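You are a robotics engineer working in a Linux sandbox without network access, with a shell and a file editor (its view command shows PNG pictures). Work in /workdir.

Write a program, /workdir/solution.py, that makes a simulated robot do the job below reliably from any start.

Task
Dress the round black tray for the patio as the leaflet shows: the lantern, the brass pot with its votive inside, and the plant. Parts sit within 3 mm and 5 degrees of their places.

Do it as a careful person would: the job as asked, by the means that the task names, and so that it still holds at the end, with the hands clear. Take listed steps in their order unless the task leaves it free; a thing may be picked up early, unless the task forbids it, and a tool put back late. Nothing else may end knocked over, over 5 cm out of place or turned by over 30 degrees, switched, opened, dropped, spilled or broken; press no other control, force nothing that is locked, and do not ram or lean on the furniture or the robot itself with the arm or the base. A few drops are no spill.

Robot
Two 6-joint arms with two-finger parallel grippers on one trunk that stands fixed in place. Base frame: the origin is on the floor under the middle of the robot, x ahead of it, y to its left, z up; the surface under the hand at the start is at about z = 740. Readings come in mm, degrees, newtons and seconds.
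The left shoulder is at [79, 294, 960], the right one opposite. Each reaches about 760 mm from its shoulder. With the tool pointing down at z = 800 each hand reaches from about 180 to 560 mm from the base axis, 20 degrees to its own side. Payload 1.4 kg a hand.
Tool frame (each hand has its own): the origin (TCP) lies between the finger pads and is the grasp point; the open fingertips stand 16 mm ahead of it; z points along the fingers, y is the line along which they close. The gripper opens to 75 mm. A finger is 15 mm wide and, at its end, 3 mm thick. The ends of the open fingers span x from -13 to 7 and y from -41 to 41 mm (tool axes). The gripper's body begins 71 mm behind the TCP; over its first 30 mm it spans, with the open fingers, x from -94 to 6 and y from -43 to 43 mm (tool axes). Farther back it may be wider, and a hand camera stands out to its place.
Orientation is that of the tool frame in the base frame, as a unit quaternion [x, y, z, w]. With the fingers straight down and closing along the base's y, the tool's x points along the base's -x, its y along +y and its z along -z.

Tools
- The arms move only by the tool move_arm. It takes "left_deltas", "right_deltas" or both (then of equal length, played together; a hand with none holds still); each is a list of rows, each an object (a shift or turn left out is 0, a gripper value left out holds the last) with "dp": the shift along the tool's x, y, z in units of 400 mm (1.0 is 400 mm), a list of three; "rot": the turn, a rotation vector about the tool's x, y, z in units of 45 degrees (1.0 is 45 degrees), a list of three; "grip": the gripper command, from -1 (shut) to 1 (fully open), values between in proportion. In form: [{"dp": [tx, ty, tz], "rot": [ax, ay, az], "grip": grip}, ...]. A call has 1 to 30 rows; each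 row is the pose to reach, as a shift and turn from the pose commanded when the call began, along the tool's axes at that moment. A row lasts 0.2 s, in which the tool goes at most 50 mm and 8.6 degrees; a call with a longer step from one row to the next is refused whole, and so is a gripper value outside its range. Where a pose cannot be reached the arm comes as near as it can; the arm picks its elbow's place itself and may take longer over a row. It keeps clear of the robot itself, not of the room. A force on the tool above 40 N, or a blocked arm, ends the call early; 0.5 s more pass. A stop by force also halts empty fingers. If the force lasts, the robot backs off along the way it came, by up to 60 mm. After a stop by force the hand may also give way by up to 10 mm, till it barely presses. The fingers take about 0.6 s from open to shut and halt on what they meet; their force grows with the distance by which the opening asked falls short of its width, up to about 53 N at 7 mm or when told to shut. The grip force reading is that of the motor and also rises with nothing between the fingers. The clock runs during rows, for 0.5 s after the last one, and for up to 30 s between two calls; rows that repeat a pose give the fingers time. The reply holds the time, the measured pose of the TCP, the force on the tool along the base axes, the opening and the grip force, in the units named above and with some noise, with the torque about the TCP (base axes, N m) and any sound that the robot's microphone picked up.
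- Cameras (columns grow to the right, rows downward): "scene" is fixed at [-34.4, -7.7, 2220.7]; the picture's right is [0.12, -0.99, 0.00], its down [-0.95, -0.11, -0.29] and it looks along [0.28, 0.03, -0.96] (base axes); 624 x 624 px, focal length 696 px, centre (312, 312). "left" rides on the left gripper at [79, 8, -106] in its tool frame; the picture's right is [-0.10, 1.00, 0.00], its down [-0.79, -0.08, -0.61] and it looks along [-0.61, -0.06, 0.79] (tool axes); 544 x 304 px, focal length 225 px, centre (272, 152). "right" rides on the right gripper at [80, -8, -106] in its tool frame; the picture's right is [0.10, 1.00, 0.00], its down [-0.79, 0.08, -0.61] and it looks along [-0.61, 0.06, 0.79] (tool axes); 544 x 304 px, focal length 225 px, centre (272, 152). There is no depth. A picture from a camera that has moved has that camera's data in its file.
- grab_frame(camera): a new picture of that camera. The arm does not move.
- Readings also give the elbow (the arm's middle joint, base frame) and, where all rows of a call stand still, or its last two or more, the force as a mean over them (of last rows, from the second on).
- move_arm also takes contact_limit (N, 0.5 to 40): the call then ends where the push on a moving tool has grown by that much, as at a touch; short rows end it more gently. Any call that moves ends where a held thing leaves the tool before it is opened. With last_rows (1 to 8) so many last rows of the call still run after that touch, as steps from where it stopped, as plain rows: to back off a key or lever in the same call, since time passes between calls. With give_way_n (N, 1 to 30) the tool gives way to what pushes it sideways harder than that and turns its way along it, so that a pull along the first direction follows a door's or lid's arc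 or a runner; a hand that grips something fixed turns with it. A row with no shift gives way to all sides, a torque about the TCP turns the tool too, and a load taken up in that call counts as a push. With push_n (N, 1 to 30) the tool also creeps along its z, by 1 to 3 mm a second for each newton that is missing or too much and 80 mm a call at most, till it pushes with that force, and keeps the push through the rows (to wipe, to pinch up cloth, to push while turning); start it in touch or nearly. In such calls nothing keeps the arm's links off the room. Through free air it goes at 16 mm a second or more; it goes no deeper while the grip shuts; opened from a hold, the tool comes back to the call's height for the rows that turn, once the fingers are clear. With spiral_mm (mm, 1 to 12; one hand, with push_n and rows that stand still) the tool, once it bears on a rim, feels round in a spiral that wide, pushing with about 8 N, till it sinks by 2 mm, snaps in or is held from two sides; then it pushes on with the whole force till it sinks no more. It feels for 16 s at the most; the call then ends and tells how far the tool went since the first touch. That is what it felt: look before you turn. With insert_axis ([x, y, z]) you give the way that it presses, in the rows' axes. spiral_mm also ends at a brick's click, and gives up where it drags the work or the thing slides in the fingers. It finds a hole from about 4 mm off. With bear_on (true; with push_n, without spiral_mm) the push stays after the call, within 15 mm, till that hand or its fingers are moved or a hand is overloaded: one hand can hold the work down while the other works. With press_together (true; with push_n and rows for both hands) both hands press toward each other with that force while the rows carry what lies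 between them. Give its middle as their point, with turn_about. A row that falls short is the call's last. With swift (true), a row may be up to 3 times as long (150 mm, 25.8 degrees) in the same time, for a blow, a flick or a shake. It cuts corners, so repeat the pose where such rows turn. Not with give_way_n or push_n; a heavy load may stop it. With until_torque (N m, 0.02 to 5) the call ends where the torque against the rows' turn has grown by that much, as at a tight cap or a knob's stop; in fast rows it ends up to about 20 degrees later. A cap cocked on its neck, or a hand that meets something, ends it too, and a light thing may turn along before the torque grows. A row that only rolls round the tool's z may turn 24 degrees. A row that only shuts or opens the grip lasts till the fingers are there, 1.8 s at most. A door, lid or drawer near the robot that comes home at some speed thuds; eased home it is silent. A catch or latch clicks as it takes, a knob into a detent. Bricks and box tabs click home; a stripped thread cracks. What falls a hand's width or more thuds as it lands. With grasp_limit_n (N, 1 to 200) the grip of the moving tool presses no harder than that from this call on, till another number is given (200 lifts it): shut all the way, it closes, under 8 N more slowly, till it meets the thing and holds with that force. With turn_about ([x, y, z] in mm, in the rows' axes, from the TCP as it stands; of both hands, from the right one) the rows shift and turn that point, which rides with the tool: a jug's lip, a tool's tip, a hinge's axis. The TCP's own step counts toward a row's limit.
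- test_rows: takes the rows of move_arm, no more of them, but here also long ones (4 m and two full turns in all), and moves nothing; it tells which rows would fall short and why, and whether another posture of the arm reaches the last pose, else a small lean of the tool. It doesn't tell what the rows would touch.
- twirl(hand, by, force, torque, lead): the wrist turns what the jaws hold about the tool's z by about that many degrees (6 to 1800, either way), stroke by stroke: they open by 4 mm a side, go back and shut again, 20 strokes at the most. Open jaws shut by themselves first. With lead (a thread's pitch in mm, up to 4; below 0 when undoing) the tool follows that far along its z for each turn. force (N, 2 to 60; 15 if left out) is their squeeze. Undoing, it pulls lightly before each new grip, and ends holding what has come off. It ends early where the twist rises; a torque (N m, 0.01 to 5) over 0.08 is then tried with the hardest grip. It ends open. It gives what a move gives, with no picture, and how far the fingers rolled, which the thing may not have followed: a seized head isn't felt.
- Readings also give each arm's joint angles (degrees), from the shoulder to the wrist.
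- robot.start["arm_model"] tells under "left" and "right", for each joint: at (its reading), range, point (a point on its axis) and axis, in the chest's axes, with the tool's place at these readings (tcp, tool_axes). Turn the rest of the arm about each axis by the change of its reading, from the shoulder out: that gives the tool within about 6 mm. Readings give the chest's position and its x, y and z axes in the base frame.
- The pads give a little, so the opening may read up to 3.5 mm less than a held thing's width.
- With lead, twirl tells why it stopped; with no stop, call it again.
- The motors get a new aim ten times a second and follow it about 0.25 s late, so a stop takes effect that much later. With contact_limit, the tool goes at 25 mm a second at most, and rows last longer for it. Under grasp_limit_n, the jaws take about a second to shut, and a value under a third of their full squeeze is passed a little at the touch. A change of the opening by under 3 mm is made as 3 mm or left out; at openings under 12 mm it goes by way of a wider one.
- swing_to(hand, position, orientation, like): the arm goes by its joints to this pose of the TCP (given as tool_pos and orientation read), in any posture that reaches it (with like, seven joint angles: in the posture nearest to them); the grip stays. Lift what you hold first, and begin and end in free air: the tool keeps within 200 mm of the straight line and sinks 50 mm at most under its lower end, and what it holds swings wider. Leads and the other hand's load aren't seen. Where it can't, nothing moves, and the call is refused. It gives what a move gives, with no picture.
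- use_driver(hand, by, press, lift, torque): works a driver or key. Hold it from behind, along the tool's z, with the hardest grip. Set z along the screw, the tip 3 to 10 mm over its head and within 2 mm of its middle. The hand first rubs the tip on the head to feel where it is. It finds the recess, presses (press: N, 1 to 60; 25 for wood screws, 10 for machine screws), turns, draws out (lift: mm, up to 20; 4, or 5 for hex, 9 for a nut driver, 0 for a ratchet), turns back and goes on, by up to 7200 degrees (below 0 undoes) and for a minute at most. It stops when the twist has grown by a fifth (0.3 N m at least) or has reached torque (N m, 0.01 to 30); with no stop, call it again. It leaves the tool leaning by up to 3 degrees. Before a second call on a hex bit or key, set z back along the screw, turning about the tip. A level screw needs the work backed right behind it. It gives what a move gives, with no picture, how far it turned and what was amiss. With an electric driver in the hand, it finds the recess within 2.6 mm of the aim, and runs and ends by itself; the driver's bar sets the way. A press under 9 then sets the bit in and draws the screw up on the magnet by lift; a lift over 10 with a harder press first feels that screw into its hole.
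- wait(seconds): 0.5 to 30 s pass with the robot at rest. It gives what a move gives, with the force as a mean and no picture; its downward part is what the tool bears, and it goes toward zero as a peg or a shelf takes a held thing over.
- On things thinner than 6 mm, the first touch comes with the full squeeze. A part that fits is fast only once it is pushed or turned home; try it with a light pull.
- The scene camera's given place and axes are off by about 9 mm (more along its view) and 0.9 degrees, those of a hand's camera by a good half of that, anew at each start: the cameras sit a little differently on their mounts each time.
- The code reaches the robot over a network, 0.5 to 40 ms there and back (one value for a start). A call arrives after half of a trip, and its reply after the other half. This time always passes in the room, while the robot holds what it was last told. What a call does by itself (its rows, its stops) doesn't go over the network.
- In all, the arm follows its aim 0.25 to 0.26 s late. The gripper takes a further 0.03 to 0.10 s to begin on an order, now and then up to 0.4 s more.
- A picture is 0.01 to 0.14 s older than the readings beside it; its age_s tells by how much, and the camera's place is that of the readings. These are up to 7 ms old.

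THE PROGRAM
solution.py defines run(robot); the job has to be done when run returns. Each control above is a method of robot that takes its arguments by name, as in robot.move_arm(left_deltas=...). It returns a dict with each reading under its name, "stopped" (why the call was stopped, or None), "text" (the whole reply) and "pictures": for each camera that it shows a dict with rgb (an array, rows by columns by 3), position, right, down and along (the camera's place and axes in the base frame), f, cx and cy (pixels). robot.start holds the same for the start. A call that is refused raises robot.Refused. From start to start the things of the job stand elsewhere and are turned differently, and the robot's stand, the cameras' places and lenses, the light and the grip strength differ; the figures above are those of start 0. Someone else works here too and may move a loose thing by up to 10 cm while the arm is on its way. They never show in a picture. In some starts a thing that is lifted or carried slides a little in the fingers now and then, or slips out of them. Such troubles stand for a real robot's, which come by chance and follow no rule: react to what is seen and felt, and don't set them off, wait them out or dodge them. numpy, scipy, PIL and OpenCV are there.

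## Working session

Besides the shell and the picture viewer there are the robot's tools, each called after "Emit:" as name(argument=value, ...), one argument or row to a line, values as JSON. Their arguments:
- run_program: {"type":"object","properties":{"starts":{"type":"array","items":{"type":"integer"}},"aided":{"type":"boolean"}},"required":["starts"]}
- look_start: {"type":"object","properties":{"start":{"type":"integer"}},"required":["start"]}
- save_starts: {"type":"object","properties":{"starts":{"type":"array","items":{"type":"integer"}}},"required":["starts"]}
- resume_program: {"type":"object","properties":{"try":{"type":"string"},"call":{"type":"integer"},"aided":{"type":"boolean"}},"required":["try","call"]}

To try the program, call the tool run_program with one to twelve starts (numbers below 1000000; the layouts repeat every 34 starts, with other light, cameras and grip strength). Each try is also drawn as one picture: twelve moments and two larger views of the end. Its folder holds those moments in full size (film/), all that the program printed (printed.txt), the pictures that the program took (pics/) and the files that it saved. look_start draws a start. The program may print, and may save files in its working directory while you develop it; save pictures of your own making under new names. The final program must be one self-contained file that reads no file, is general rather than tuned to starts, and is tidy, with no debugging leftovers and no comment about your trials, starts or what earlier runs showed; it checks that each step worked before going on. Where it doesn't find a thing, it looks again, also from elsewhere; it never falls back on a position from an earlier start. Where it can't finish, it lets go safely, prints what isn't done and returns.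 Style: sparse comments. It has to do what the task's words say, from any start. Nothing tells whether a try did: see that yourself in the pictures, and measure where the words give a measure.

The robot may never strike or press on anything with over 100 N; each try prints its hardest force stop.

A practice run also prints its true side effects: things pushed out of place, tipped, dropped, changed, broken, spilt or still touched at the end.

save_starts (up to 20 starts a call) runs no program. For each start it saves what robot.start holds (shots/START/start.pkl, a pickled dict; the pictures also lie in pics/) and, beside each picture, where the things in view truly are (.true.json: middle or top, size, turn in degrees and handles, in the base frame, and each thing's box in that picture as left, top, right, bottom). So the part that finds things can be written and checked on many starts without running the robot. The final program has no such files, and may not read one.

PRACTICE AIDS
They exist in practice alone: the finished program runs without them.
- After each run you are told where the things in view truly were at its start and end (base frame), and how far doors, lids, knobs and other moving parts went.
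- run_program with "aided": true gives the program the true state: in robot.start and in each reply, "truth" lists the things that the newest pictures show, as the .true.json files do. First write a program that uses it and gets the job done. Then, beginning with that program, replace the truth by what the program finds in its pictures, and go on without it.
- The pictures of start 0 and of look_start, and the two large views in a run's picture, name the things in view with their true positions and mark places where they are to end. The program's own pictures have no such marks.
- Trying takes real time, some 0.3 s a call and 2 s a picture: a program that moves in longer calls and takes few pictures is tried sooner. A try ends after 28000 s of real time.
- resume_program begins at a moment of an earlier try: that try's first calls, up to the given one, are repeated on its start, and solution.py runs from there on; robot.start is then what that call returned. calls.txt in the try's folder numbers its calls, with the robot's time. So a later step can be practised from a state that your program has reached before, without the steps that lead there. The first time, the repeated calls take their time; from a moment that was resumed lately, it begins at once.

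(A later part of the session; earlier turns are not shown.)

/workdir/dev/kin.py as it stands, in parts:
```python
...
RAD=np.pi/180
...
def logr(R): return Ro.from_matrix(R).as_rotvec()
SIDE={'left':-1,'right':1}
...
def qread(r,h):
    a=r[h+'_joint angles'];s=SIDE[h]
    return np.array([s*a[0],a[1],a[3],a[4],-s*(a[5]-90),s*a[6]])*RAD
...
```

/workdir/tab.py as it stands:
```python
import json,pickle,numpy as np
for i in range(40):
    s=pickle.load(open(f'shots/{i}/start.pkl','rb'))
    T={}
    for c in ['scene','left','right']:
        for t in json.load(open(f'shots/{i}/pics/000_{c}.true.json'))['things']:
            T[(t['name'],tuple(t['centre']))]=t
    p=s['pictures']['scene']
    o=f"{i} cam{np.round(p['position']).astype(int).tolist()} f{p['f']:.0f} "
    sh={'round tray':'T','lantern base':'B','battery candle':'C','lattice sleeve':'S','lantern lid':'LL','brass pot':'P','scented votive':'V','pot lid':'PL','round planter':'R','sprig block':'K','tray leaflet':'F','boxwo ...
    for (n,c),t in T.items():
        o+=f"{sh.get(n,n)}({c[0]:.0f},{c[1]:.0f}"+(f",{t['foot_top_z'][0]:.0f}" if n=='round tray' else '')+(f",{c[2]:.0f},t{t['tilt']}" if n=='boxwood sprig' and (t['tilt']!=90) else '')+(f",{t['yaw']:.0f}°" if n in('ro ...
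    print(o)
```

View /workdir/pics/m0.png

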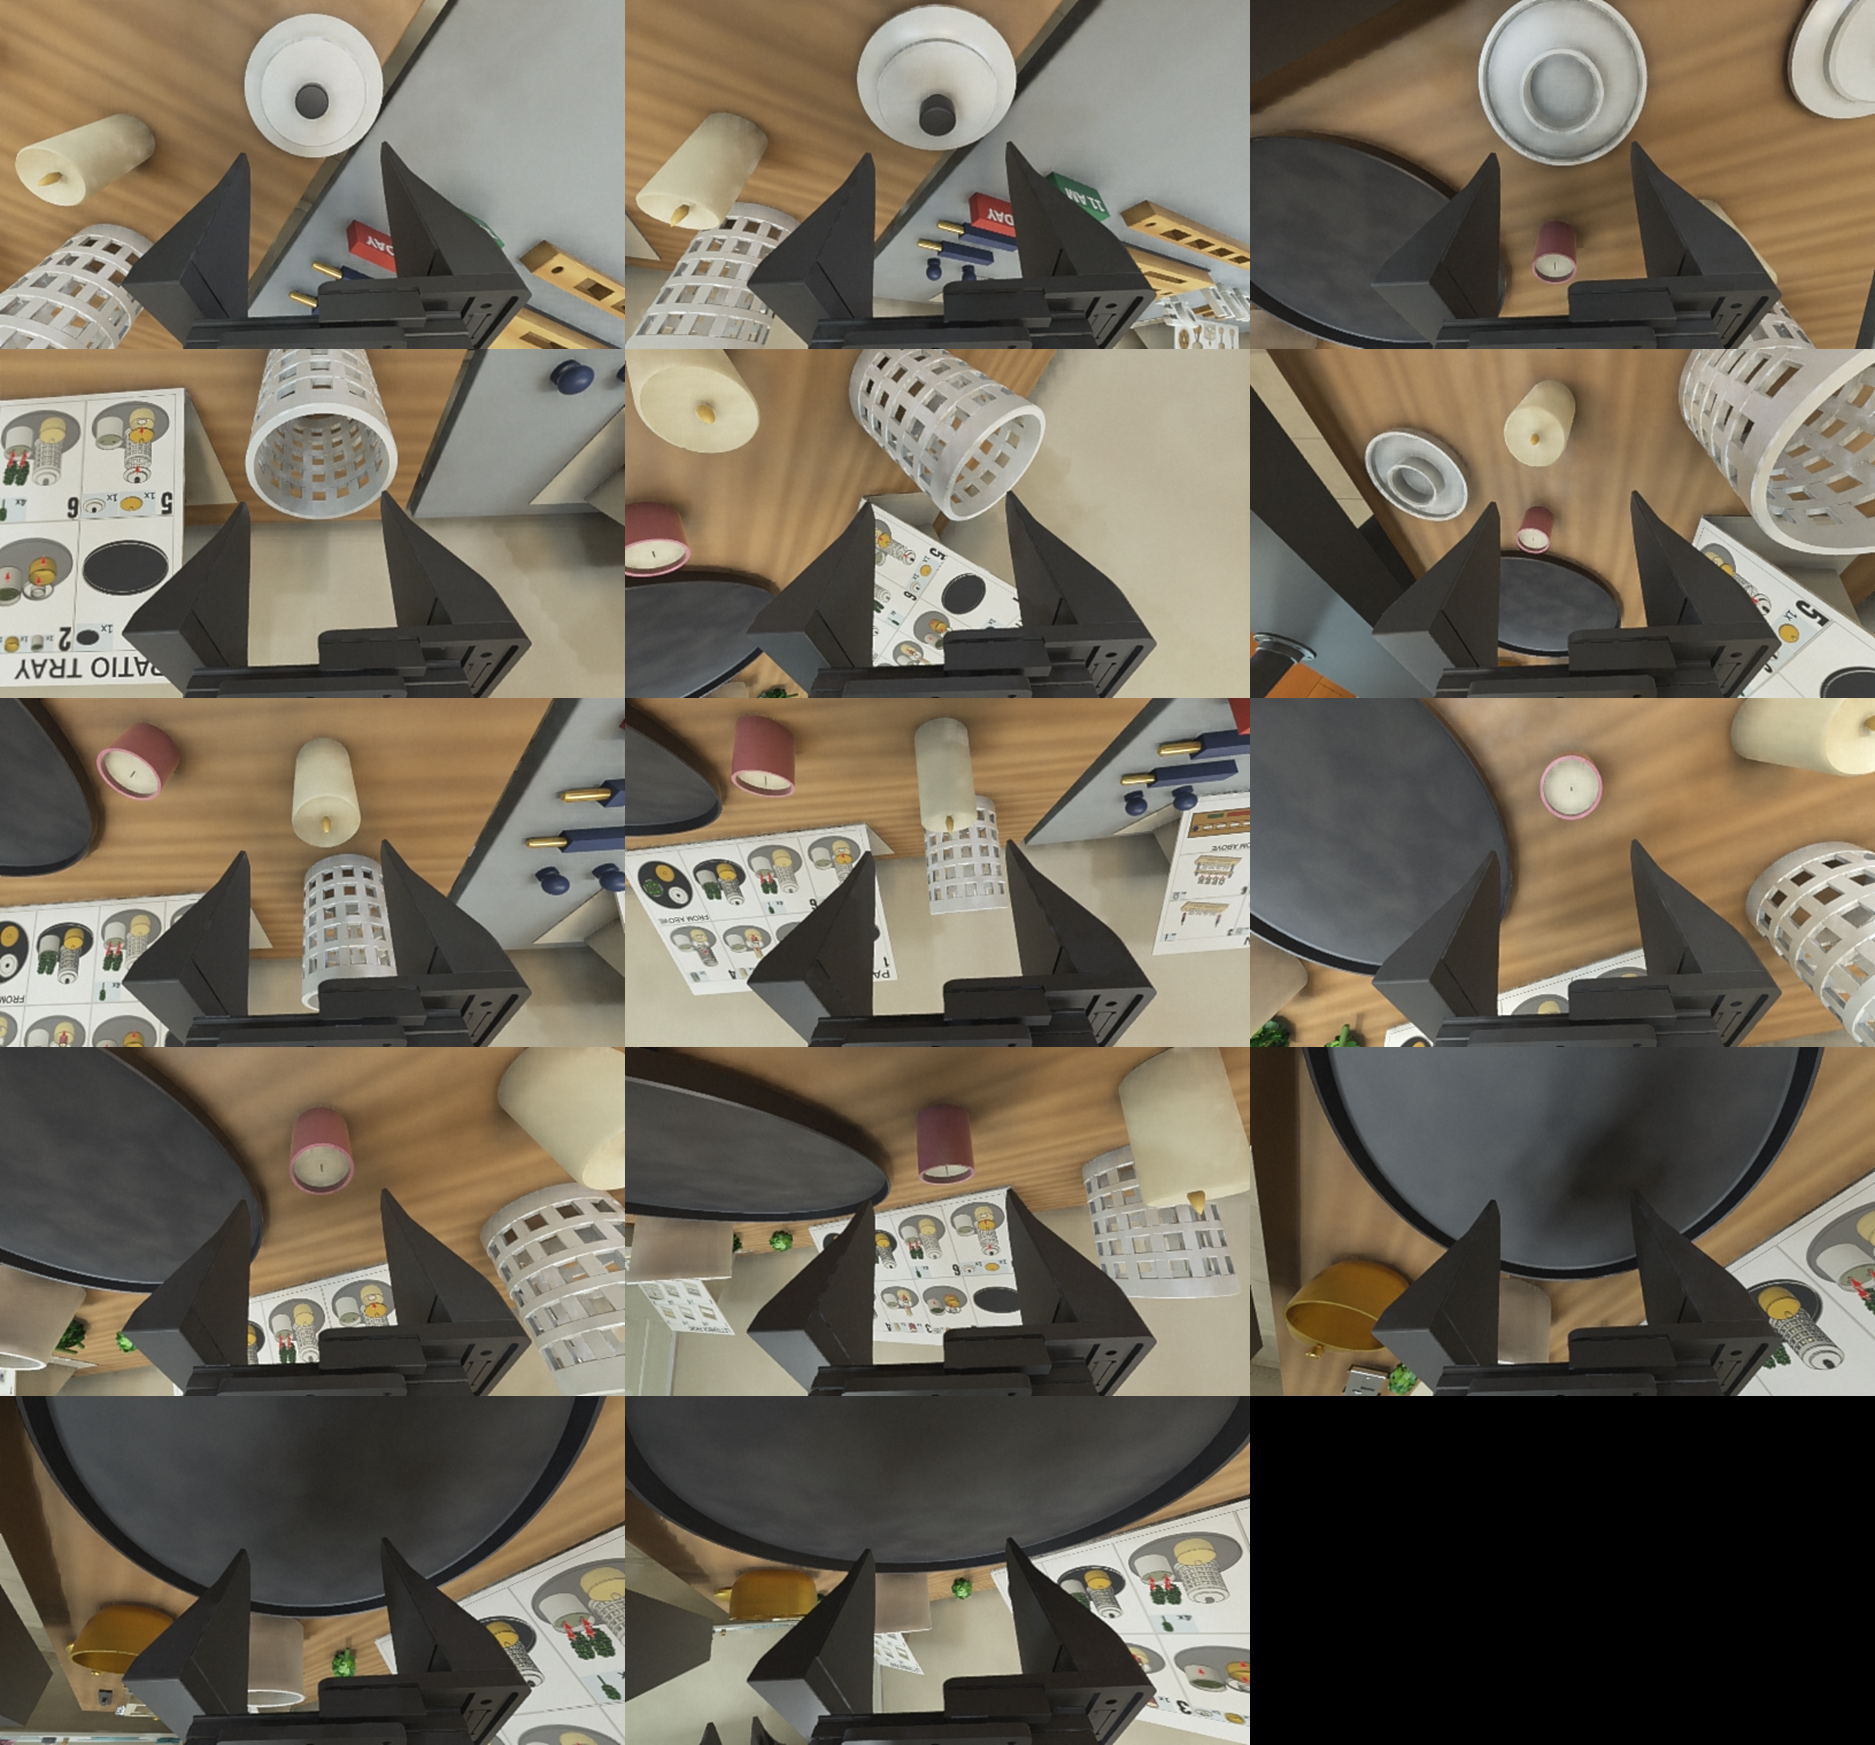

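```bash
cd /workdir; python3 - <<'E'
import pickle,sys
sys.path.insert(0,'dev')
from kin import *
L=pickle.load(open('runs/008_start2/log.pkl','rb'))
std=set(L[0][2])
for i in range(35,56):
    n,k,r=L[i]
    if n=='move_arm':
        print(i,r['stopped'],{a:b for a,b in r.items() if a not in std and 'allow' not in a and 'mean' not in a},k['cmd']['right'][0],r['right_tool_pos'],r['right_contact_force'])
E
```

```text
35 None {} [ 195.05 -533.91  996.25] [194.3, -531.6, 993.7] [2.5, -2.1, 0.5]
36 None {} [ 195.05 -533.91  996.25] [194.3, -531.7, 993.7] [1.6, -3.2, 1.8]
37 None {} [ 226.56 -482.26  839.88] [225.9, -484.0, 844.7] [-0.4, -1.0, 2.4]
39 None {} [ 178.38 -438.49  892.93] [178.2, -435.8, 893.6] [1.8, -3.1, 2.8]
41 None {} [ 268.62 -311.    851.78] [268.1, -310.3, 852.0] [-6.5, 0.4, 0.5]
43 None {'right hand out of reach, approached as far as the arm can': "row 3 (row 3: the arm would meet the robot's body; short by 9.0 mm and 3.0 degrees)"} [ 211.17 -309.12  892.27] [234.1, -308.8, 888.9] [4.4, 0.6, 1.7]
45 None {'right hand out of reach, approached as far as the arm can': 'row 7 (row 7: joint 4 at its end (1 is at the shoulder); short by 16.0 mm and 2.0 degrees)'} [ 426.53 -256.55  891.71] [438.2, -266.3, 864.9] [-13.0, -1.4, -0.9]
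47 None {} [ 389.61 -260.83  893.13] [396.3, -270.2, 863.2] [7.1, 0.8, -0.6]
49 None {} [ 322.65 -269.63  886.44] [329.4, -276.0, 868.3] [5.6, 1.7, 1.9]
51 None {} [ 531.74 -505.04  831.69] [537.7, -512.5, 798.0] [-2.2, 1.1, 1.9]
53 stopped in row 3 (right hand): the force on the tool passed its limit at 40 N (the readings are from after the stop); the commanded pose is now the measured one {'stops so far': '1, the hardest at 40 N', 'stopped in row 3 (right hand)': 'the force on the tool passed its limit at 40 N (the readings are from after the stop); the commanded pose is now the measured one'} [ 491.21 -487.8   830.85] [524.0, -506.2, 778.4] [-9.6, 3.8, 1.6]
55 None {'right hand out of reach, approached as far as the arm can': "row 2 (row 2: the arm can't take that pose from this posture; short by 28.0 mm and 2.0 degrees)", 'stops so far': '1, the hardest at 40 N'} [ 563.08 -618.71 1010.74] [551.1, -525.8, 774.2] [-2.1, 2.3, 1.2]
```

```bash
cd /workdir
cat > dev/ov.py <<'E'
import sys,pickle,cv2
sys.path.insert(0,'/workdir/dev')
from kin import *
from scipy.ndimage import map_coordinates
def views(run):
    L=pickle.load(open(f'/workdir/runs/{run}/log.pkl','rb'));last=L[0][2];out=[];prev={h:qread(last,h) for h in SIDE};dirs={h:np.zeros(6) for h in SIDE}
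    for i,(n,k,r) in enumerate(L):
        if 'left_tool_pos' in r:
            last=r
            for h in SIDE:
                q=qread(r,h);m=abs(q-prev[h])>.3*RAD;dirs[h]=np.where(m,np.sign(q-prev[h]),dirs[h]);prev[h]=q
        for h,p in r['pictures'].items():
            if h=='scene': continue
            C=Ro.from_matrix(np.array([p['right'],p['down'],p['along']]).T).as_matrix()
            out.append(dict(i=i,h=h,rgb=p['rgb'],c0=np.array(p['position']),C0=C,q=qread(last,h),dirs=dirs[h].copy(),tp=np.array(last[h+'_tool_pos']),tR=Ro.from_quat(last[h+'_orientation']).as_matrix(),w=last[h+'_width']))
    return out,L[0][2]['truth']
F=224.7
def proj(c,C,X):
    Y=(X-c)@C;return Y[:,:2]/np.maximum(Y[:,2:],1e-3)*F+[271.5,151.5],Y[:,2]
E
python3 - <<'E'
import sys;sys.path.insert(0,'/workdir/dev')
from ov import *
V,T=views('008_start2')
def crop(i,x,y,w=160,h=150): 
    v=[v for v in V if v['i']==i][0];return cv2.resize(v['rgb'][y:y+h,x:x+w],None,fx=3.5,fy=3.5,interpolation=cv2.INTER_CUBIC)
print([(v['i'],v['h']) for v in V])
ids=[v['i'] for v in V][2:]
M=np.vstack([np.hstack([crop(ids[1],190,0),crop(ids[2],190,0),crop(ids[14],190,0)]),np.hstack([crop(ids[15],190,0),crop(ids[16],190,0),crop(ids[17],190,0)]),np.hstack([crop(ids[18],190,0),crop(ids[19],190,0),crop(ids[13],20,100)])])
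cv2.imwrite('pics/m0.png',M[...,::-1])
E
```

```text
[(0, 'right'), (0, 'left'), (4, 'left'), (6, 'left'), (8, 'left'), (11, 'left'), (14, 'left'), (17, 'left'), (19, 'left'), (21, 'left'), (24, 'left'), (26, 'left'), (28, 'left'), (30, 'left'), (32, 'left'), (34, 'left'), (38, 'right'), (40, 'right'), (42, 'right'), (44, 'right'), (46, 'right'), (48, 'right'), (50, 'right'), (52, 'right'), (54, 'right'), (58, 'right'), (60, 'right'), (62, 'right'), (64, 'right'), (67, 'right'), (69, 'right')]
```

View /workdir/pics/m0.png

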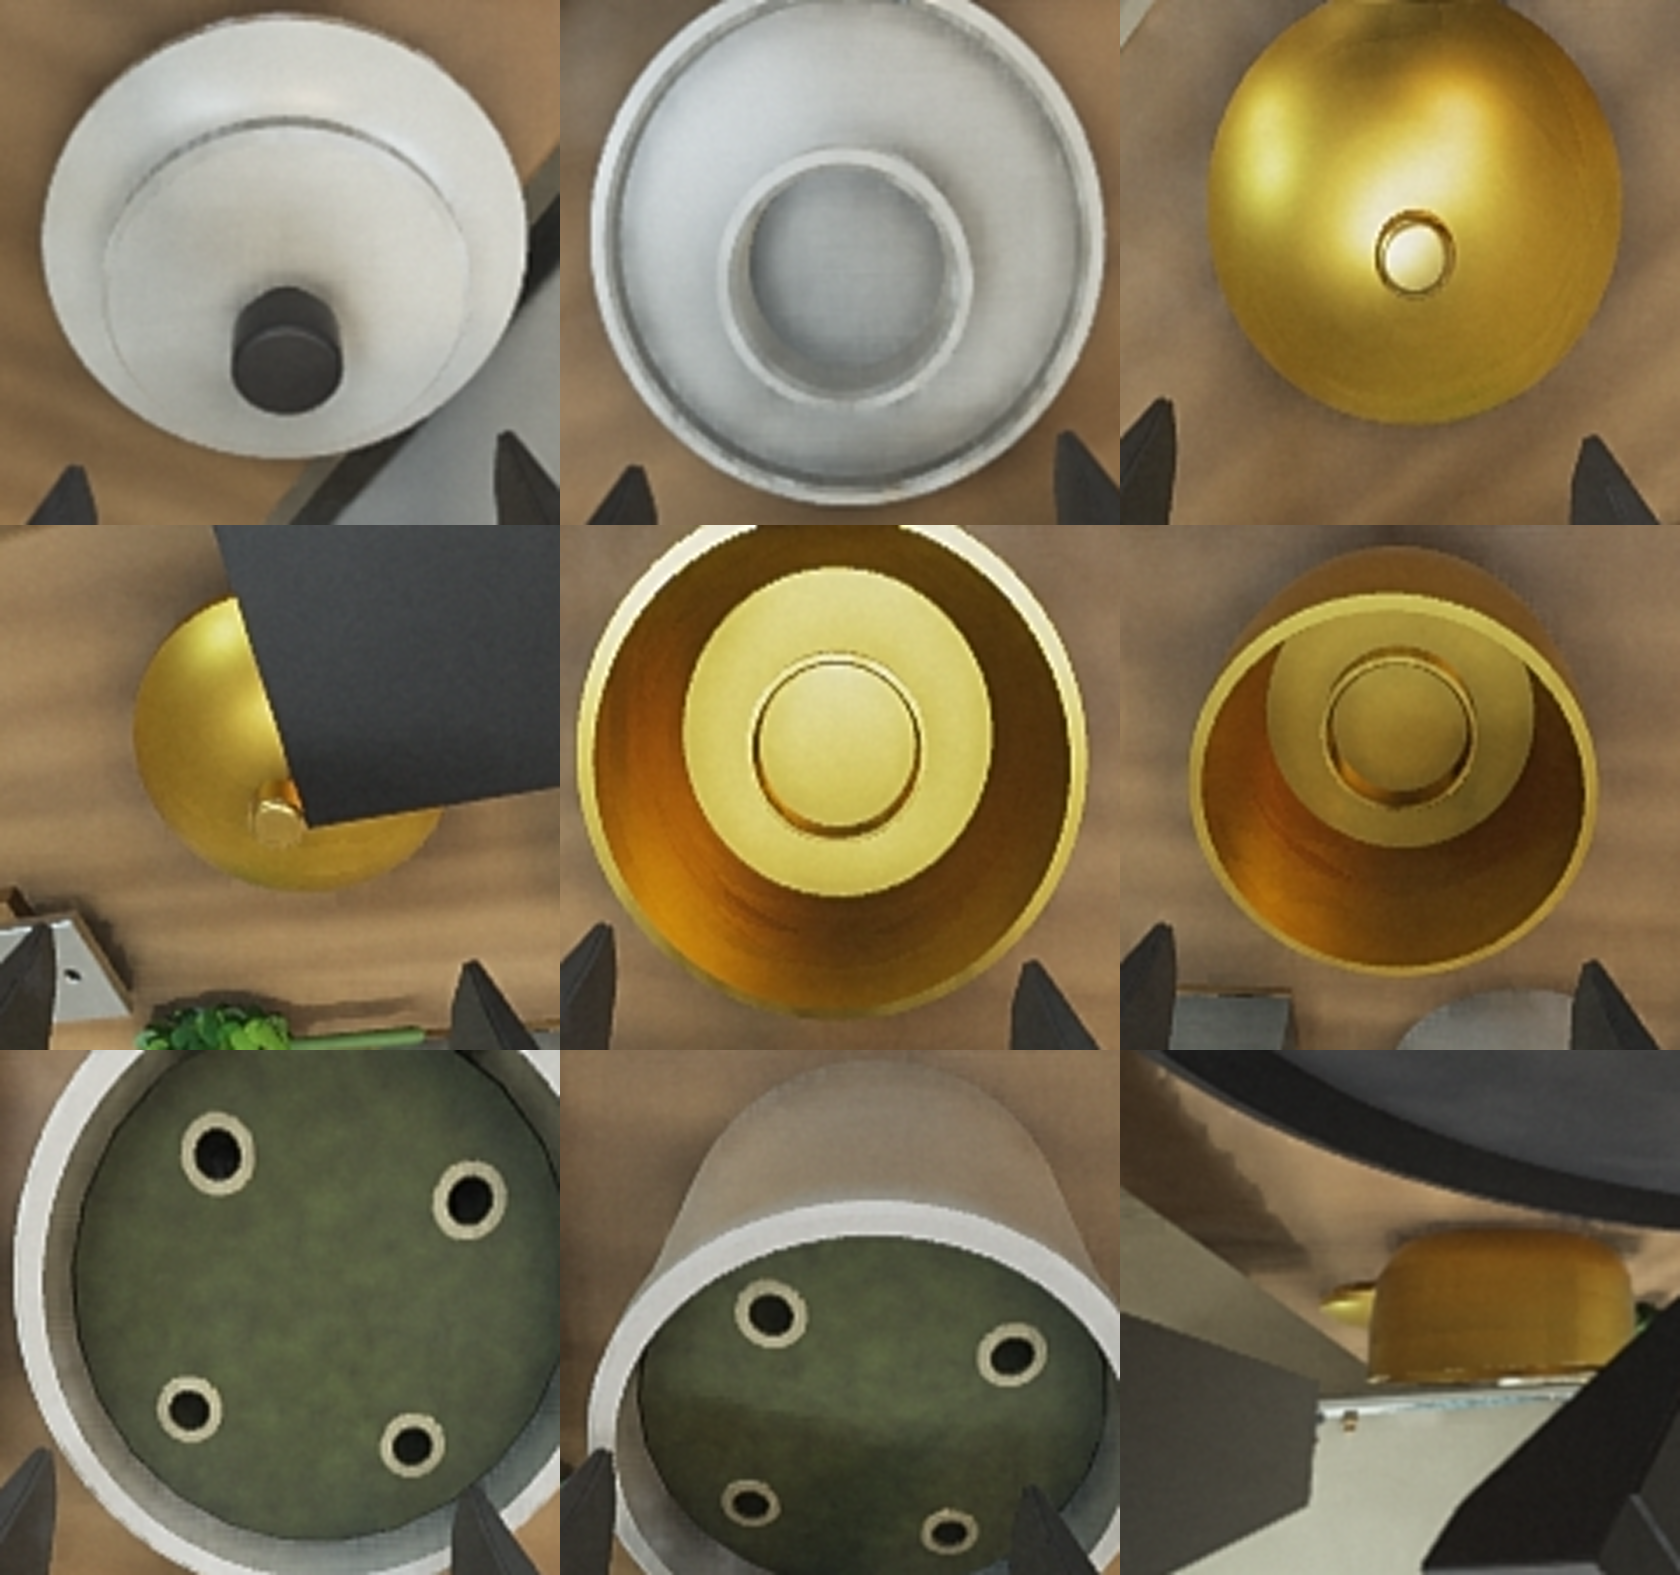

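```bash
cd /workdir; cat > dev/fit0.py <<'E'
from ov import *
# name: (profile, edges[(r,z,pol)])
SH={
'round tray':([(0,0),(161,0),(161,21),(157,21),(157,5),(0,5)],[(161,21,2),(157,5,-1),(157,21,3),(161,0,1)]),
'lantern base':([(0,0),(59.5,0),(59.5,16),(55.5,16),(55.5,8),(28,8),(28,28),(24.5,28),(24.5,8),(0,8)],[(59.5,16,-1),(55.5,16,1),(28,28,-1),(24.5,28,1),(59.5,0,-1),(55.5,8,-1),(24.5,8,0)]),
'battery candle':([(0,0),(23,0),(23,78),(0,78)],[(23,78,-1),(23,0,-1)]),
'lattice sleeve':([(48,0),(54,0),(54,150),(48,150)],[(54,150,-1),(48,150,1),(54,0,-1)]),
'lantern lid':([(0,0),(46,0),(46,8),(55,8),(55,13),(38,15),(38,23),(10,23),(10,43),(0,43)],[(55,13,-1),(38,23,-1),(10,43,4),(10,23,1),(55,8,-1),(38,15,1)]),
'brass pot':([(0,0),(42,0),(53,20),(53,62),(49.5,62),(49.5,20),(40,4),(23,4),(23,12),(21,12),(21,4),(0,4)],[(53,62,-1),(49.5,62,1),(40,4,-1),(21,12,1),(21,4,-1)]),
'scented votive':([(0,0),(20,0),(20,44),(18,44),(18,38),(0,38)],[(20,44,0),(18,38,-1),(20,0,0)]),
'pot lid':([(0,0),(48,0),(48,6),(52.5,6),(52.5,9),(8,27),(8,45),(0,45)],[(52.5,9,0),(7,45,-1)]),
'round planter':([(0,0),(56,0),(56,98),(50.5,98),(50.5,82),(0,82)],[(56,98,-1),(50.5,98,1),(50,82,1)]),
}
OCC={}
for n,(pr,ed) in SH.items():
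    M=np.zeros((700,700),np.uint8);cv2.fillPoly(M,[(np.array(pr)*4).astype(np.int32)],1);OCC[n]=cv2.erode(np.pad(M,((4,0),(0,0))),np.ones((5,5)))[4:]>0
def hidden(n,o,X,c,steps):
    d=c-X;d/=np.linalg.norm(d,axis=1)[:,None]
    P=X[:,None]-o+d[:,None]*steps[None,:,None]
    r=np.hypot(P[...,0],P[...,1])*4;z=P[...,2]*4
    return (OCC[n][np.clip(z,0,699).astype(int),np.clip(r,0,699).astype(int)]).any(1)
def prep(V):
    for h in SIDE:
        W=[v for v in V if v['h']==h]
        if not W: continue
        G=np.array([v['rgb'].max(2) for v in W]);m=(np.percentile(G,85,axis=0)<105).astype(np.uint8);m[:105]=0
        m=cv2.dilate(cv2.morphologyEx(m,cv2.MORPH_OPEN,np.ones((3,3))),np.ones((11,11)))>0
        for v in W:
            v['mask']=m;v['lab']=cv2.GaussianBlur(cv2.cvtColor(v['rgb'].astype(np.float32)/255,cv2.COLOR_RGB2Lab),(0,0),.7)
def samples(v,objs,E):
    c,C=v['c'],v['C'];out=[]
    for n,o in objs.items():
        dist=np.linalg.norm(o-c)
        if dist>650: continue
        for k,(r,z,pol) in enumerate(E[n]):
            N=int(np.clip(2*np.pi*r*F/dist/4,12,150));a=np.arange(N)*2*np.pi/N
            rad=np.c_[np.cos(a),np.sin(a),0*a];X=o+rad*r+[0,0,z]
            uv,dz=proj(c,C,X);ok=(dz>30)&(uv[:,0]>4)&(uv[:,0]<539)&(uv[:,1]>4)&(uv[:,1]<299)&(c[2]-X[:,2]>.25*np.linalg.norm(X-c,axis=1))
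            ok[ok]=~v['mask'][uv[ok,1].astype(int),uv[ok,0].astype(int)]
            if not ok.any(): continue
            X,rad,uv=X[ok],rad[ok],uv[ok]
            r0,z0,_=SH[n][1][k]
            ok=~hidden(n,o,o+rad*r0+[0,0,z0],c,np.arange(1.5,170,1.5))
            for m,o2 in objs.items():
                if m!=n and m!='round tray': ok&=~hidden(m,o2,X,c,np.arange(3,400,3.))
            X,rad,uv=X[ok],rad[ok],uv[ok]
            if not len(X): continue
            t=proj(c,C,X+np.c_[-rad[:,1],rad[:,0],rad[:,2]]*.1)[0]-uv;t/=np.linalg.norm(t,axis=1)[:,None]
            nn=np.c_[t[:,1],-t[:,0]];nn*=np.sign(((proj(c,C,X+rad*.1)[0]-uv)*nn).sum(1))[:,None]
            far=((c-X)*rad).sum(1)<0
            p={2:np.where(far,1,-1),3:np.where(far,1,9),4:np.where(far,1,9)}.get(pol,np.full(len(X),pol));ok=p!=9
            if ok.any(): out.append((n,k,X[ok],rad[ok],uv[ok],nn[ok],p[ok]))
    return out
def measure(v,uv,nn,pol,L):
    s=np.arange(-L-1,L+1.01,.5);P=uv[:,None]+nn[:,None]*s[None,:,None]
    I=cv2.remap(v['lab'],P[...,0].astype(np.float32),P[...,1].astype(np.float32),cv2.INTER_CUBIC,borderMode=cv2.BORDER_REPLICATE)
    G=I[:,2:]-I[:,:-2];s=s[1:-1]
    g=np.where(pol[:,None]==0,np.linalg.norm(G,axis=2),G[...,0]*pol[:,None])
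    pk=(g[:,1:-1]>=g[:,2:])&(g[:,1:-1]>=g[:,:-2])
    sc=np.where(pk,g[:,1:-1],0)*np.exp(-.5*(s[1:-1]/L*1.3)**2);j=sc.argmax(1)+1;i=np.arange(len(j))
    a,b,c=g[i,j-1],g[i,j],g[i,j+1];d=s[j]+.25*(a-c)/np.minimum(a-2*b+c,-1e-6)
    return d,np.where(sc.max(1)>0,b,0)
def grad(v,X,nn):
    Y=(X-v['c'])@v['C'];z=Y[:,2]
    return (np.c_[nn[:,0],nn[:,1],-(nn*Y[:,:2]).sum(1)/z]*(F/z)[:,None])@v['C'].T
def coarse(v,objs,E):
    S=samples(v,objs,E)
    if not S: return 0
    gx=cv2.Sobel(v['lab'][...,0],cv2.CV_32F,1,0)/8;gy=cv2.Sobel(v['lab'][...,0],cv2.CV_32F,0,1)/8
    S=[s for s in S if s[1]<2 and s[6].any()]
    if not S: return 0
    X=np.vstack([s[2] for s in S]);nn=np.vstack([s[5]*s[6][:,None] for s in S])
    rng=np.random.default_rng(0);best=np.zeros(6);sg=np.r_[[7]*3,[2.5*RAD]*3]
    for bl,N,sc in((3,4000,1),(2,1500,.35),(1.2,800,.15)):
        G=cv2.GaussianBlur(np.dstack([gx,gy]),(0,0),bl)*bl
        D=best+rng.normal(size=(N,6))*sg*sc;D[0]=best
        Cs=Ro.from_rotvec(D[:,3:]).as_matrix()@v['C'];Y=(X[None]-(v['c']+D[:,:3])[:,None])@Cs
        uv=(Y[...,:2]/Y[...,2:]*F+[271.5,151.5]).astype(np.float32)
        g=(cv2.remap(G,uv[...,0],uv[...,1],cv2.INTER_LINEAR)*nn).sum(2)
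        s=np.clip(g,-1,4).mean(1)-.01*((D/sg)**2).sum(1);best=D[s.argmax()]
    v['c']=v['c']+best[:3];v['C']=rv(best[3:])@v['C']
def obs(v,objs,E,L):
    for n,k,X,rad,uv,nn,pol in samples(v,objs,E):
        d,st=measure(v,uv,nn,pol,L);w=np.clip((st-1)/5,0,1)/(1+(d/(L*.3))**2)
        yield n,k,X,rad,grad(v,X,nn),d,w
def track(v,objs,E,Ls=(5,4,3,3,2,2)):
    for L in Ls:
        H=np.diag(1/np.r_[[15]*3,[5*RAD]*3]**2);b=-H@np.r_[v['c']-v['c0'],logr(v['C']@v['C0'].T)];n_=0;ss=0;tot=0
        for n,k,X,rad,g,d,w in obs(v,objs,E,L):
            J=np.c_[-g,-np.cross(X-v['c'],g)];H+=J.T@(J*w[:,None]);b+=J.T@(w*d);n_+=w.sum();ss+=(w*d*d).sum();tot+=len(w)
        x=np.linalg.solve(H,b);v['c']=v['c']+x[:3];v['C']=rv(x[3:])@v['C']
    v['H']=H;v['n']=n_;v['frac']=n_/max(tot,1);v['rms']=np.sqrt(ss/max(n_,1))
def draw(v,objs,E,z=3):
    im=cv2.resize(v['rgb'],None,fx=z,fy=z,interpolation=cv2.INTER_CUBIC)
    for n,k,X,rad,uv,nn,pol in samples(v,objs,E):
        for p in uv: cv2.circle(im,tuple(((p+.5)*z).astype(int)),1,[(255,0,0),(0,255,0),(0,80,255),(255,0,255),(0,255,255),(255,255,0),(0,0,0)][k],-1)
    return im
def objs_of(T): return {t['name']:np.r_[t['centre'][:2],740.] for t in T if t['name'] in SH}
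E
cat > t3.py <<'E'
import sys;sys.path.insert(0,'/workdir/dev')
from fit0 import *
E={n:[list(e) for e in s[1]] for n,s in SH.items()}
D=[]
for run in ['006_start0','006_start7','008_start2']:
    V,T=views(run);V=[v for v in V if not(run[2]=='8' and v['i']>50)];prep(V);objs=objs_of(T)
    for v in V:
        v['c'],v['C']=v['c0'].copy(),v['C0'].copy();coarse(v,objs,E);track(v,objs,E)
    print(run,np.array([v['frac'] for v in V]))
    D.append((V,objs))
pickle.dump(D,open('/tmp/D.pkl','wb'))
V,objs=D[2]
cv2.imwrite('pics/m0.png',np.vstack([np.hstack([draw(V[a],objs,E,1.75),draw(V[b],objs,E,1.75)]) for a,b in[(3,4),(9,13),(19,21)]])[...,::-1])
E
time python3 t3.py
```

```text
006_start0 [0.53 0.54 0.53 0.69 0.52 0.68 0.56 0.58 0.63 0.65 0.54 0.56 0.54 0.58 0.55 0.56 0.6  0.58 0.53 0.61 0.58 0.59 0.59 0.53 0.47 0.63 0.6  0.6  0.55 0.58 0.54 0.55 0.53 0.53 0.54 0.52 0.44 0.59 0.52
 0.5  0.55 0.53 0.47 0.53 0.52 0.49 0.45 0.52 0.39 0.53 0.53 0.53 0.5  0.52]
006_start7 [0.56 0.54 0.47 0.54 0.56 0.55 0.59 0.49 0.58 0.59 0.48 0.56 0.52 0.54 0.52 0.54 0.51 0.59 0.6  0.47 0.65 0.48 0.6  0.7  0.5  0.46 0.48 0.64 0.55 0.46 0.55 0.7  0.49 0.58 0.47 0.61 0.51 0.57 0.52
 0.5  0.59 0.5  0.5  0.47 0.45 0.55 0.51 0.53 0.46 0.5  0.5  0.44 0.55 0.49]
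008_start2 [0.6  0.52 0.51 0.38 0.43 0.78 0.57 0.55 0.53 0.48 0.43 0.48 0.48 0.42 0.4  0.49 0.82 0.42 0.44 0.54 0.6  0.54 0.48]
real	0m39.723s
user	0m38.020s
sys	0m2.192s
```

View /workdir/pics/m0.png

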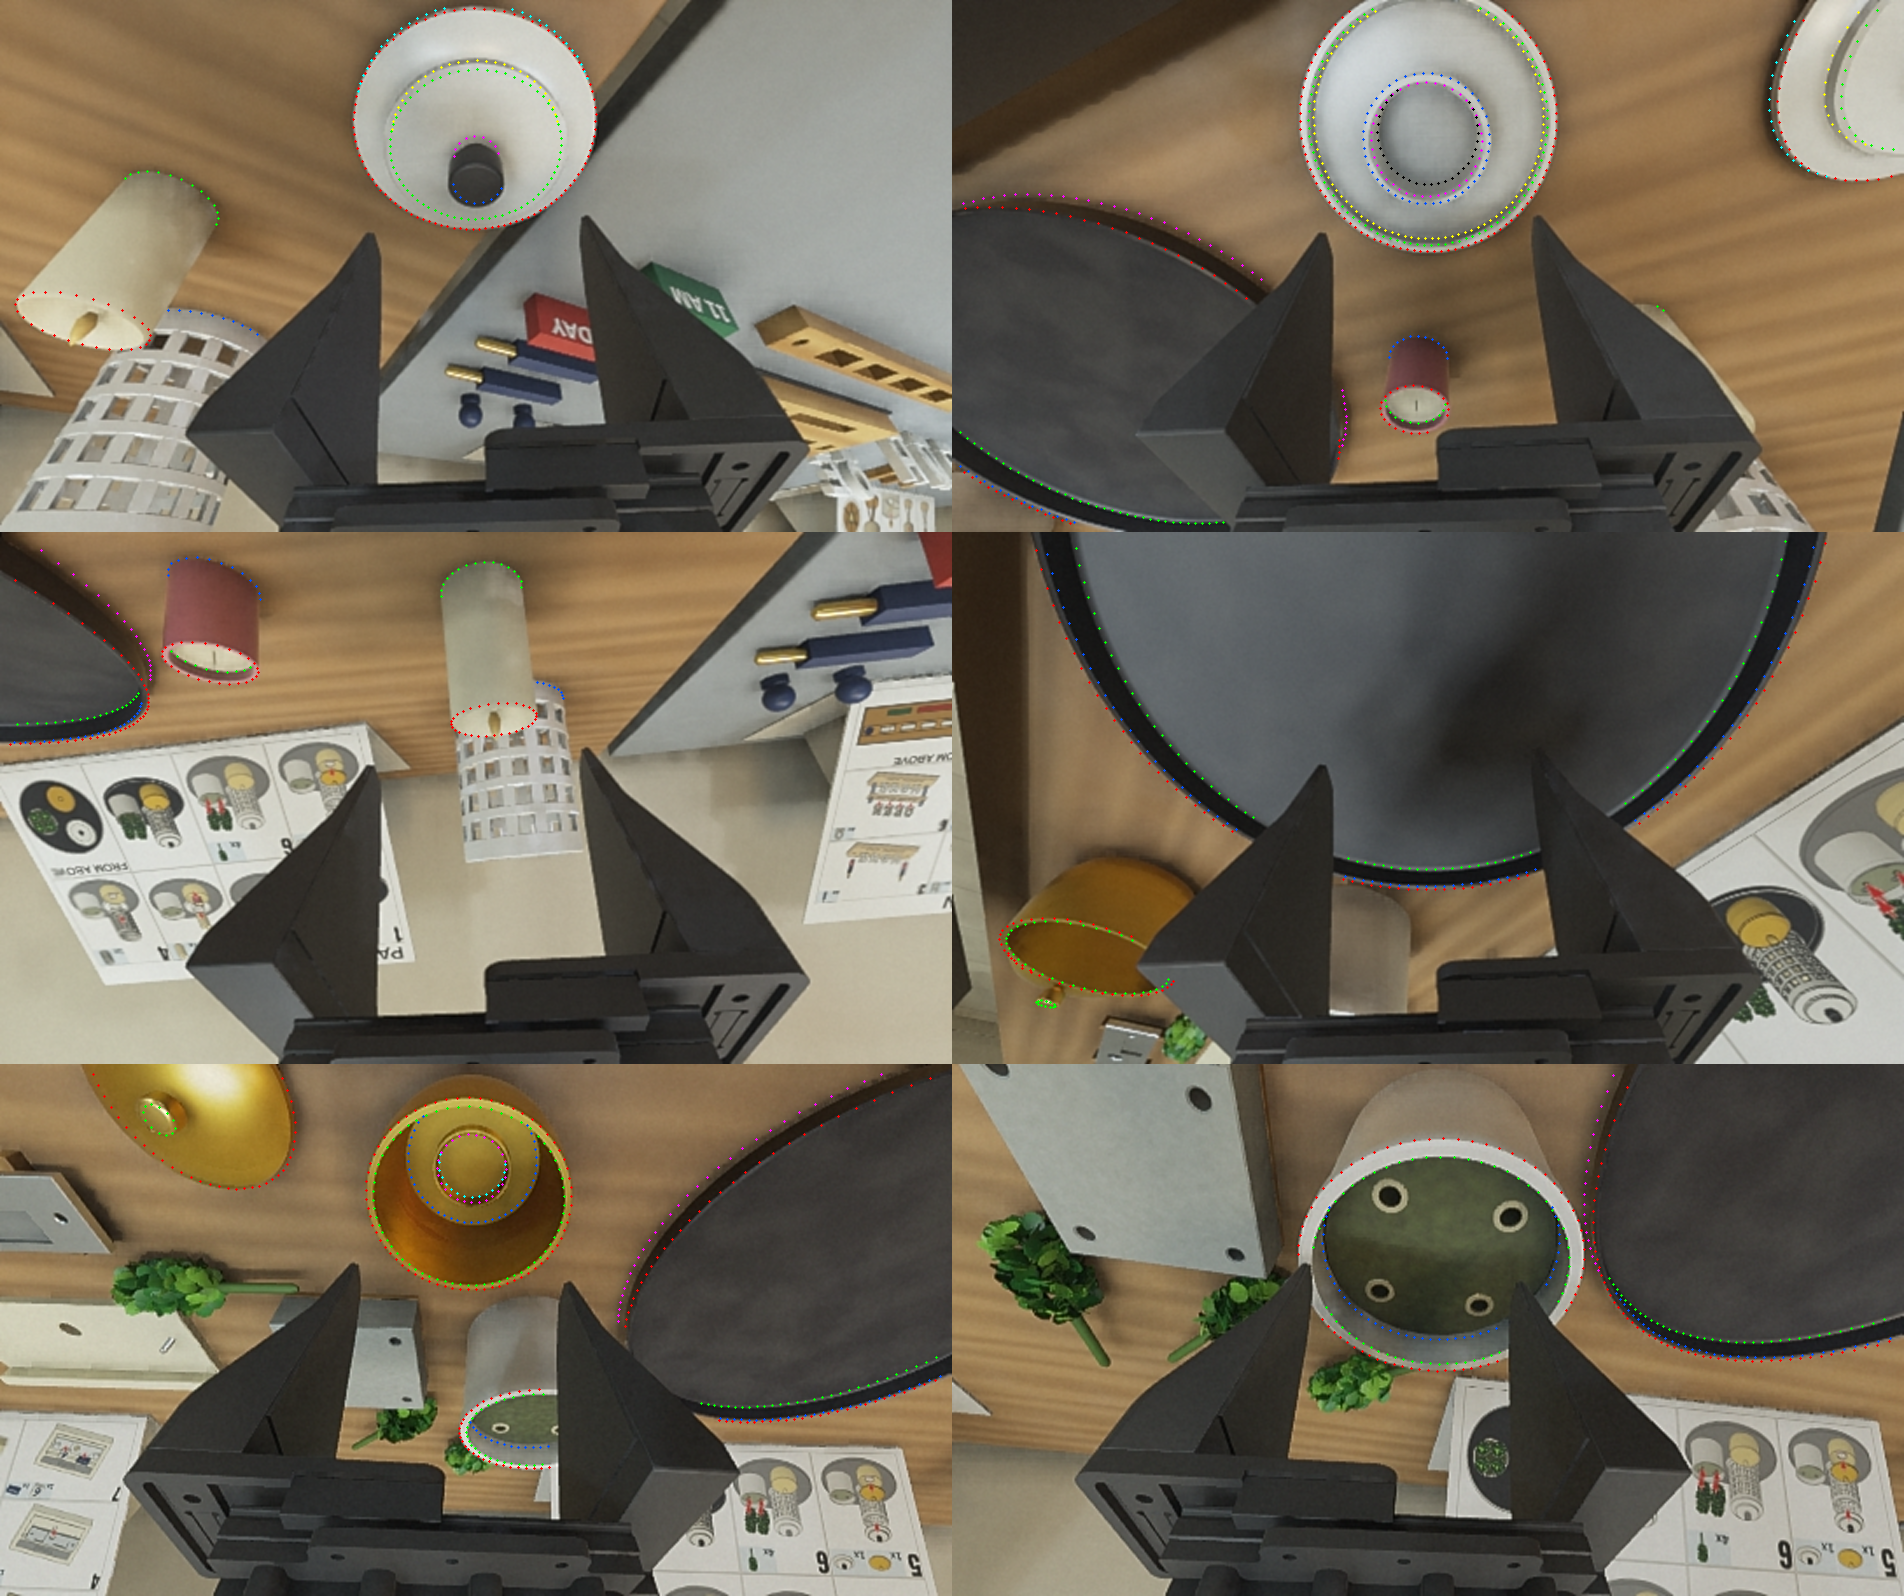

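```bash
cd /workdir; cat > t4.py <<'E'
import sys;sys.path.insert(0,'/workdir/dev')
from fit0 import *
E={n:[list(e) for e in s[1]] for n,s in SH.items()}
E['round tray'][3][0]=156;E['round tray'][1][0]=153;E['lantern lid'][1][0]=39.5;E['lantern lid'][2][0]=11;E['lantern lid'][3][0]=11;E['lantern lid'][5][0]=40
D=pickle.load(open('/tmp/D.pkl','rb'))
idx={};x0=[];sg=[]
for n in E:
    for k,e in enumerate(E[n]): idx[n,k]=len(x0);x0+=e[:2];sg+=[3,3 if e[1]>0 else .5]
for j,(V,objs) in enumerate(D):
    for n in objs: idx[j,n]=len(x0);x0+=list(objs[n][:2]);sg+=[.3,.3]
x0=np.array(x0,float);sg=np.array(sg);x=x0.copy();N=len(x)
for it,L in enumerate([4,3,3,3,2,2,2,2]):
    H=np.diag(1/sg**2);b=-H@(x-x0);st={};per=[]
    for j,(V,objs) in enumerate(D):
        for v in V:
            track(v,objs,E,(3,L) if it<5 else (L,))
            Hc=np.diag(1/np.r_[[15]*3,[5*RAD]*3]**2);bc=-Hc@np.r_[v['c']-v['c0'],logr(v['C']@v['C0'].T)];Hcg=np.zeros((6,N))
            for n,k,X,rad,g,d,w in obs(v,objs,E,L):
                s=st.setdefault((n,k),[0,0,0]);s[0]+=len(w);s[1]+=w.sum();s[2]+=(w*d*d).sum()
                J=np.c_[-g,-np.cross(X-v['c'],g)];G=np.c_[(g*rad).sum(1),g[:,2],g[:,:2]];ii=[idx[n,k],idx[n,k]+1,idx[j,n],idx[j,n]+1]
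                Hc+=J.T@(J*w[:,None]);bc+=J.T@(w*d);Hcg[:,ii]+=J.T@(G*w[:,None]);H[np.ix_(ii,ii)]+=G.T@(G*w[:,None]);b[ii]+=G.T@(w*d)
            K=np.linalg.solve(Hc,np.c_[Hcg,bc]);H-=Hcg.T@K[:,:-1];b-=Hcg.T@K[:,-1];per.append((v,K))
    dx=np.linalg.solve(H,b)*1.4;x+=dx
    for v,K in per:
        y=K[:,-1]-K[:,:-1]@dx;v['c']=v['c']+y[:3];v['C']=rv(y[3:])@v['C']
    for n in E:
        for k,e in enumerate(E[n]): e[:2]=x[idx[n,k]:idx[n,k]+2]
    for j,(V,objs) in enumerate(D):
        for n in objs: objs[n][:2]=x[idx[j,n]:idx[j,n]+2]
for n in E: print(n,' | '.join(f"{e[0]:.1f},{e[1]:.1f} n{st[n,k][0]} {st[n,k][1]/st[n,k][0]:.2f} {np.sqrt(st[n,k][2]/st[n,k][1]):.2f}" for k,e in enumerate(E[n])))
print((x-x0)[idx[0,'round tray']:])
for V,objs in D:
    for v in V: track(v,objs,E,(2,2))
pickle.dump(D,open('/tmp/D2.pkl','wb'));pickle.dump(E,open('dev/E.pkl','wb'))
for V,objs in D[:2]:
  for v in V[2::3]:
    print(v['h'][0],(v['q']/RAD).round(),v['tR'].T@(v['c']-v['c0']),v['tR'].T@logr(v['C']@v['C0'].T)/RAD,round(v['frac'],2))
E
time python3 t4.py
```

```text
round tray 160.6,16.7 n8533 0.73 0.26 | 155.0,7.0 n6942 0.75 0.29 | 160.8,16.5 n6969 0.85 0.25 | 159.0,2.2 n1616 0.66 0.31
lantern base 59.2,14.2 n1272 0.93 0.16 | 55.2,12.4 n1188 0.68 0.33 | 28.2,26.2 n598 0.72 0.24 | 24.0,24.7 n511 0.60 0.47 | 56.0,0.5 n494 0.20 0.83 | 54.4,5.8 n723 0.66 0.24 | 23.9,5.0 n244 0.66 0.28
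battery candle 22.4,78.2 n667 0.57 0.33 | 22.9,0.3 n335 0.63 0.26
lattice sleeve 54.1,147.5 n575 0.80 0.27 | 48.2,148.3 n514 0.87 0.20 | 53.8,-0.4 n511 0.50 0.25
lantern lid 55.3,9.0 n626 0.89 0.19 | 40.1,19.4 n447 0.39 0.53 | 11.6,39.6 n86 0.86 0.21 | 10.7,24.8 n107 0.71 0.39 | 55.2,8.7 n279 0.92 0.17 | 41.2,15.5 n234 0.71 0.19
brass pot 52.3,60.0 n2574 0.74 0.21 | 48.6,60.0 n2400 0.82 0.22 | 41.4,3.7 n1095 0.86 0.22 | 22.1,10.7 n720 0.69 0.27 | 20.4,4.3 n453 0.85 0.23
scented votive 18.6,41.4 n672 0.60 0.49 | 18.5,36.0 n343 0.74 0.33 | 19.5,-0.5 n363 0.67 0.27
pot lid 52.0,9.3 n1210 0.78 0.26 | 6.7,40.0 n413 0.61 0.40
round planter 56.7,95.4 n3225 0.89 0.20 | 51.1,95.3 n2918 0.92 0.18 | 51.1,75.8 n1637 0.53 0.32
[ 0.01  0.18  0.35 -0.31  0.06  0.02 -0.1  -0.01  0.13  0.1   0.13  0.04 -0.43 -0.05  0.03 -0.02 -0.13  0.05 -0.06  0.46  0.32 -0.21 -0.12 -0.3  -0.26 -0.16 -0.22  0.16 -0.16  0.15  0.19 -0.15 -0.03
  0.09  0.17 -0.01 -0.14  0.23  0.09 -0.36  0.16  0.04  0.14 -0.1   0.05  0.19  0.35 -0.34 -0.4   0.68 -0.26 -0.33  0.02 -0.07]
l [-21. -16. 112.  59.   1.  10.] [ 4.9   1.06 -6.29] [0.49 0.41 1.02] 0.78
l [-38.  17.  57.  82. -16. -47.] [ 3.25  3.96 -6.94] [-0.37  0.91  1.45] 0.86
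l [-32.   8.  61.  82.  10.  32.] [ 6.3   0.49 -4.84] [0.64 0.05 1.19] 0.85
l [ 28.   1. 103.  76. -12.  14.] [ 1.81  1.91 -5.48] [ 1.13 -0.21  1.46] 0.8
l [-23.  16.  96.  60.  -9. -12.] [ 2.73  2.81 -7.42] [0.39 0.74 1.21] 0.74
l [-59.  15.  77.  80.   8.  59.] [ 2.93  0.83 -4.01] [0.72 0.26 0.95] 0.8
l [-25.  10. 100.  67. -13. -48.] [ 1.68  2.18 -7.97] [-0.01  1.02  1.1 ] 0.76
l [-32. -20. 124.  37.  -3.  32.] [ 5.33 -1.42 -5.71] [0.48 0.07 1.46] 0.82
l [-53.  10. 101.  63.  14.  94.] [ 4.91 -0.5  -0.95] [ 0.51 -0.83  1.25] 0.71
r [-28.   8. 102.  72.  14. -21.] [ 3.55  2.01 -6.96] [-2.5   0.39  1.46] 0.88
r [  1.   1.  93.  69.  10. -37.] [ 7.41  0.4  -5.11] [-2.22  0.1   1.12] 0.78
r [59. 41. 45. 75. -3. 23.] [ 6.14 -7.06 -4.63] [0.27 2.12 0.68] 0.7
r [33. 13. 88. 70.  3. 11.] [ 5.41 -4.07 -8.26] [-0.49  1.29  1.15] 0.74
r [ 20. -12.  96.  78.  -6. -28.] [ 7.45  0.74 -5.92] [-2.16  0.54  0.68] 0.82
r [39. 34. 68. 69. 15. 28.] [ 3.02 -3.6  -8.98] [0.25 1.24 1.43] 0.71
r [42. 21. 82. 73. 17. 60.] [-1.68 -1.33 -8.52] [0.74 0.64 1.72] 0.79
r [ 22.  -4.  91.  77. -11.  -3.] [ 6.81 -0.25 -6.87] [-1.58  1.18  0.56] 0.79
r [ 4. -3. 92. 83. 32. 71.] [ 2.22  2.43 -9.1 ] [0.35 0.75 1.58] 0.74
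l [ 12. -19. 125.  50. -27.  64.] [ 1.73 -1.48 20.17] [ 3.72  1.03 -1.19] 0.74
l [ 13.   0.  86.  80. -21.  32.] [-4.88 -0.91 12.7 ] [ 2.91  2.78 -0.26] 0.78
l [ -5.  11.  77.  82. -13.  -6.] [-6.53  0.72  8.7 ] [0.38 3.82 0.4 ] 0.79
l [-23.   9.  59.  80.  -2.  24.] [-0.66  5.7  13.71] [2.19 4.1  1.25] 0.81
l [-10.   8. 103.  46. -25.  37.] [-0.95  5.23 12.36] [ 2.93  3.25 -0.35] 0.74
l [  8.   1. 102.  48.  15. -85.] [ 2.05  0.89 18.01] [-3.81  1.61  2.18] 0.77
l [  3. -18.  99.  72.  25.  93.] [-7.64  3.68 23.59] [ 4.06 -0.77  2.52] 0.77
l [ 44.  -4.  80.  66. -12. -88.] [ 2.48  1.09 21.78] [-4.11  1.53 -0.41] 0.73
l [-53. -15. 128.  29.   1.  23.] [11.61 11.53 12.58] [2.37 4.93 1.83] 0.71
r [30. 43. 57. 76. 27. 60.] [-9.77 -4.76  3.27] [2.03 1.34 1.02] 0.73
r [ 46. -12. 110.  57. -13. -94.] [ 3.13 -2.74 14.79] [-2.56 -0.23 -0.93] 0.8
r [ -5.  -8. 107.  63.  19.  -8.] [-2.93 -5.23  6.24] [-0.32  2.77  0.08] 0.87
r [  9.  30.  72.  68.  16. -18.] [-3.23 -7.28  4.08] [-0.6   2.65 -0.02] 0.78
r [46. 12. 75. 82. -6. 87.] [-8.55 -8.38 10.81] [ 2.95  0.48 -0.69] 0.79
r [40. 22. 74. 72. 12. 56.] [-7.4  -9.26  5.66] [2.3  1.72 0.39] 0.75
r [45. 34. 47. 77. 13. 23.] [ -2.22 -12.09   4.97] [1.34 2.89 0.37] 0.74
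r [ 53.  -5. 109.  55. -19. -90.] [ 3.55 -3.49 15.05] [-2.59 -0.06 -1.25] 0.8
r [ 45.  -8. 106.  55.   2. -92.] [ 5.77 -0.42 12.54] [-2.86  0.19 -0.2 ] 0.81
real	1m21.030s
user	1m19.350s
sys	0m1.111s
```

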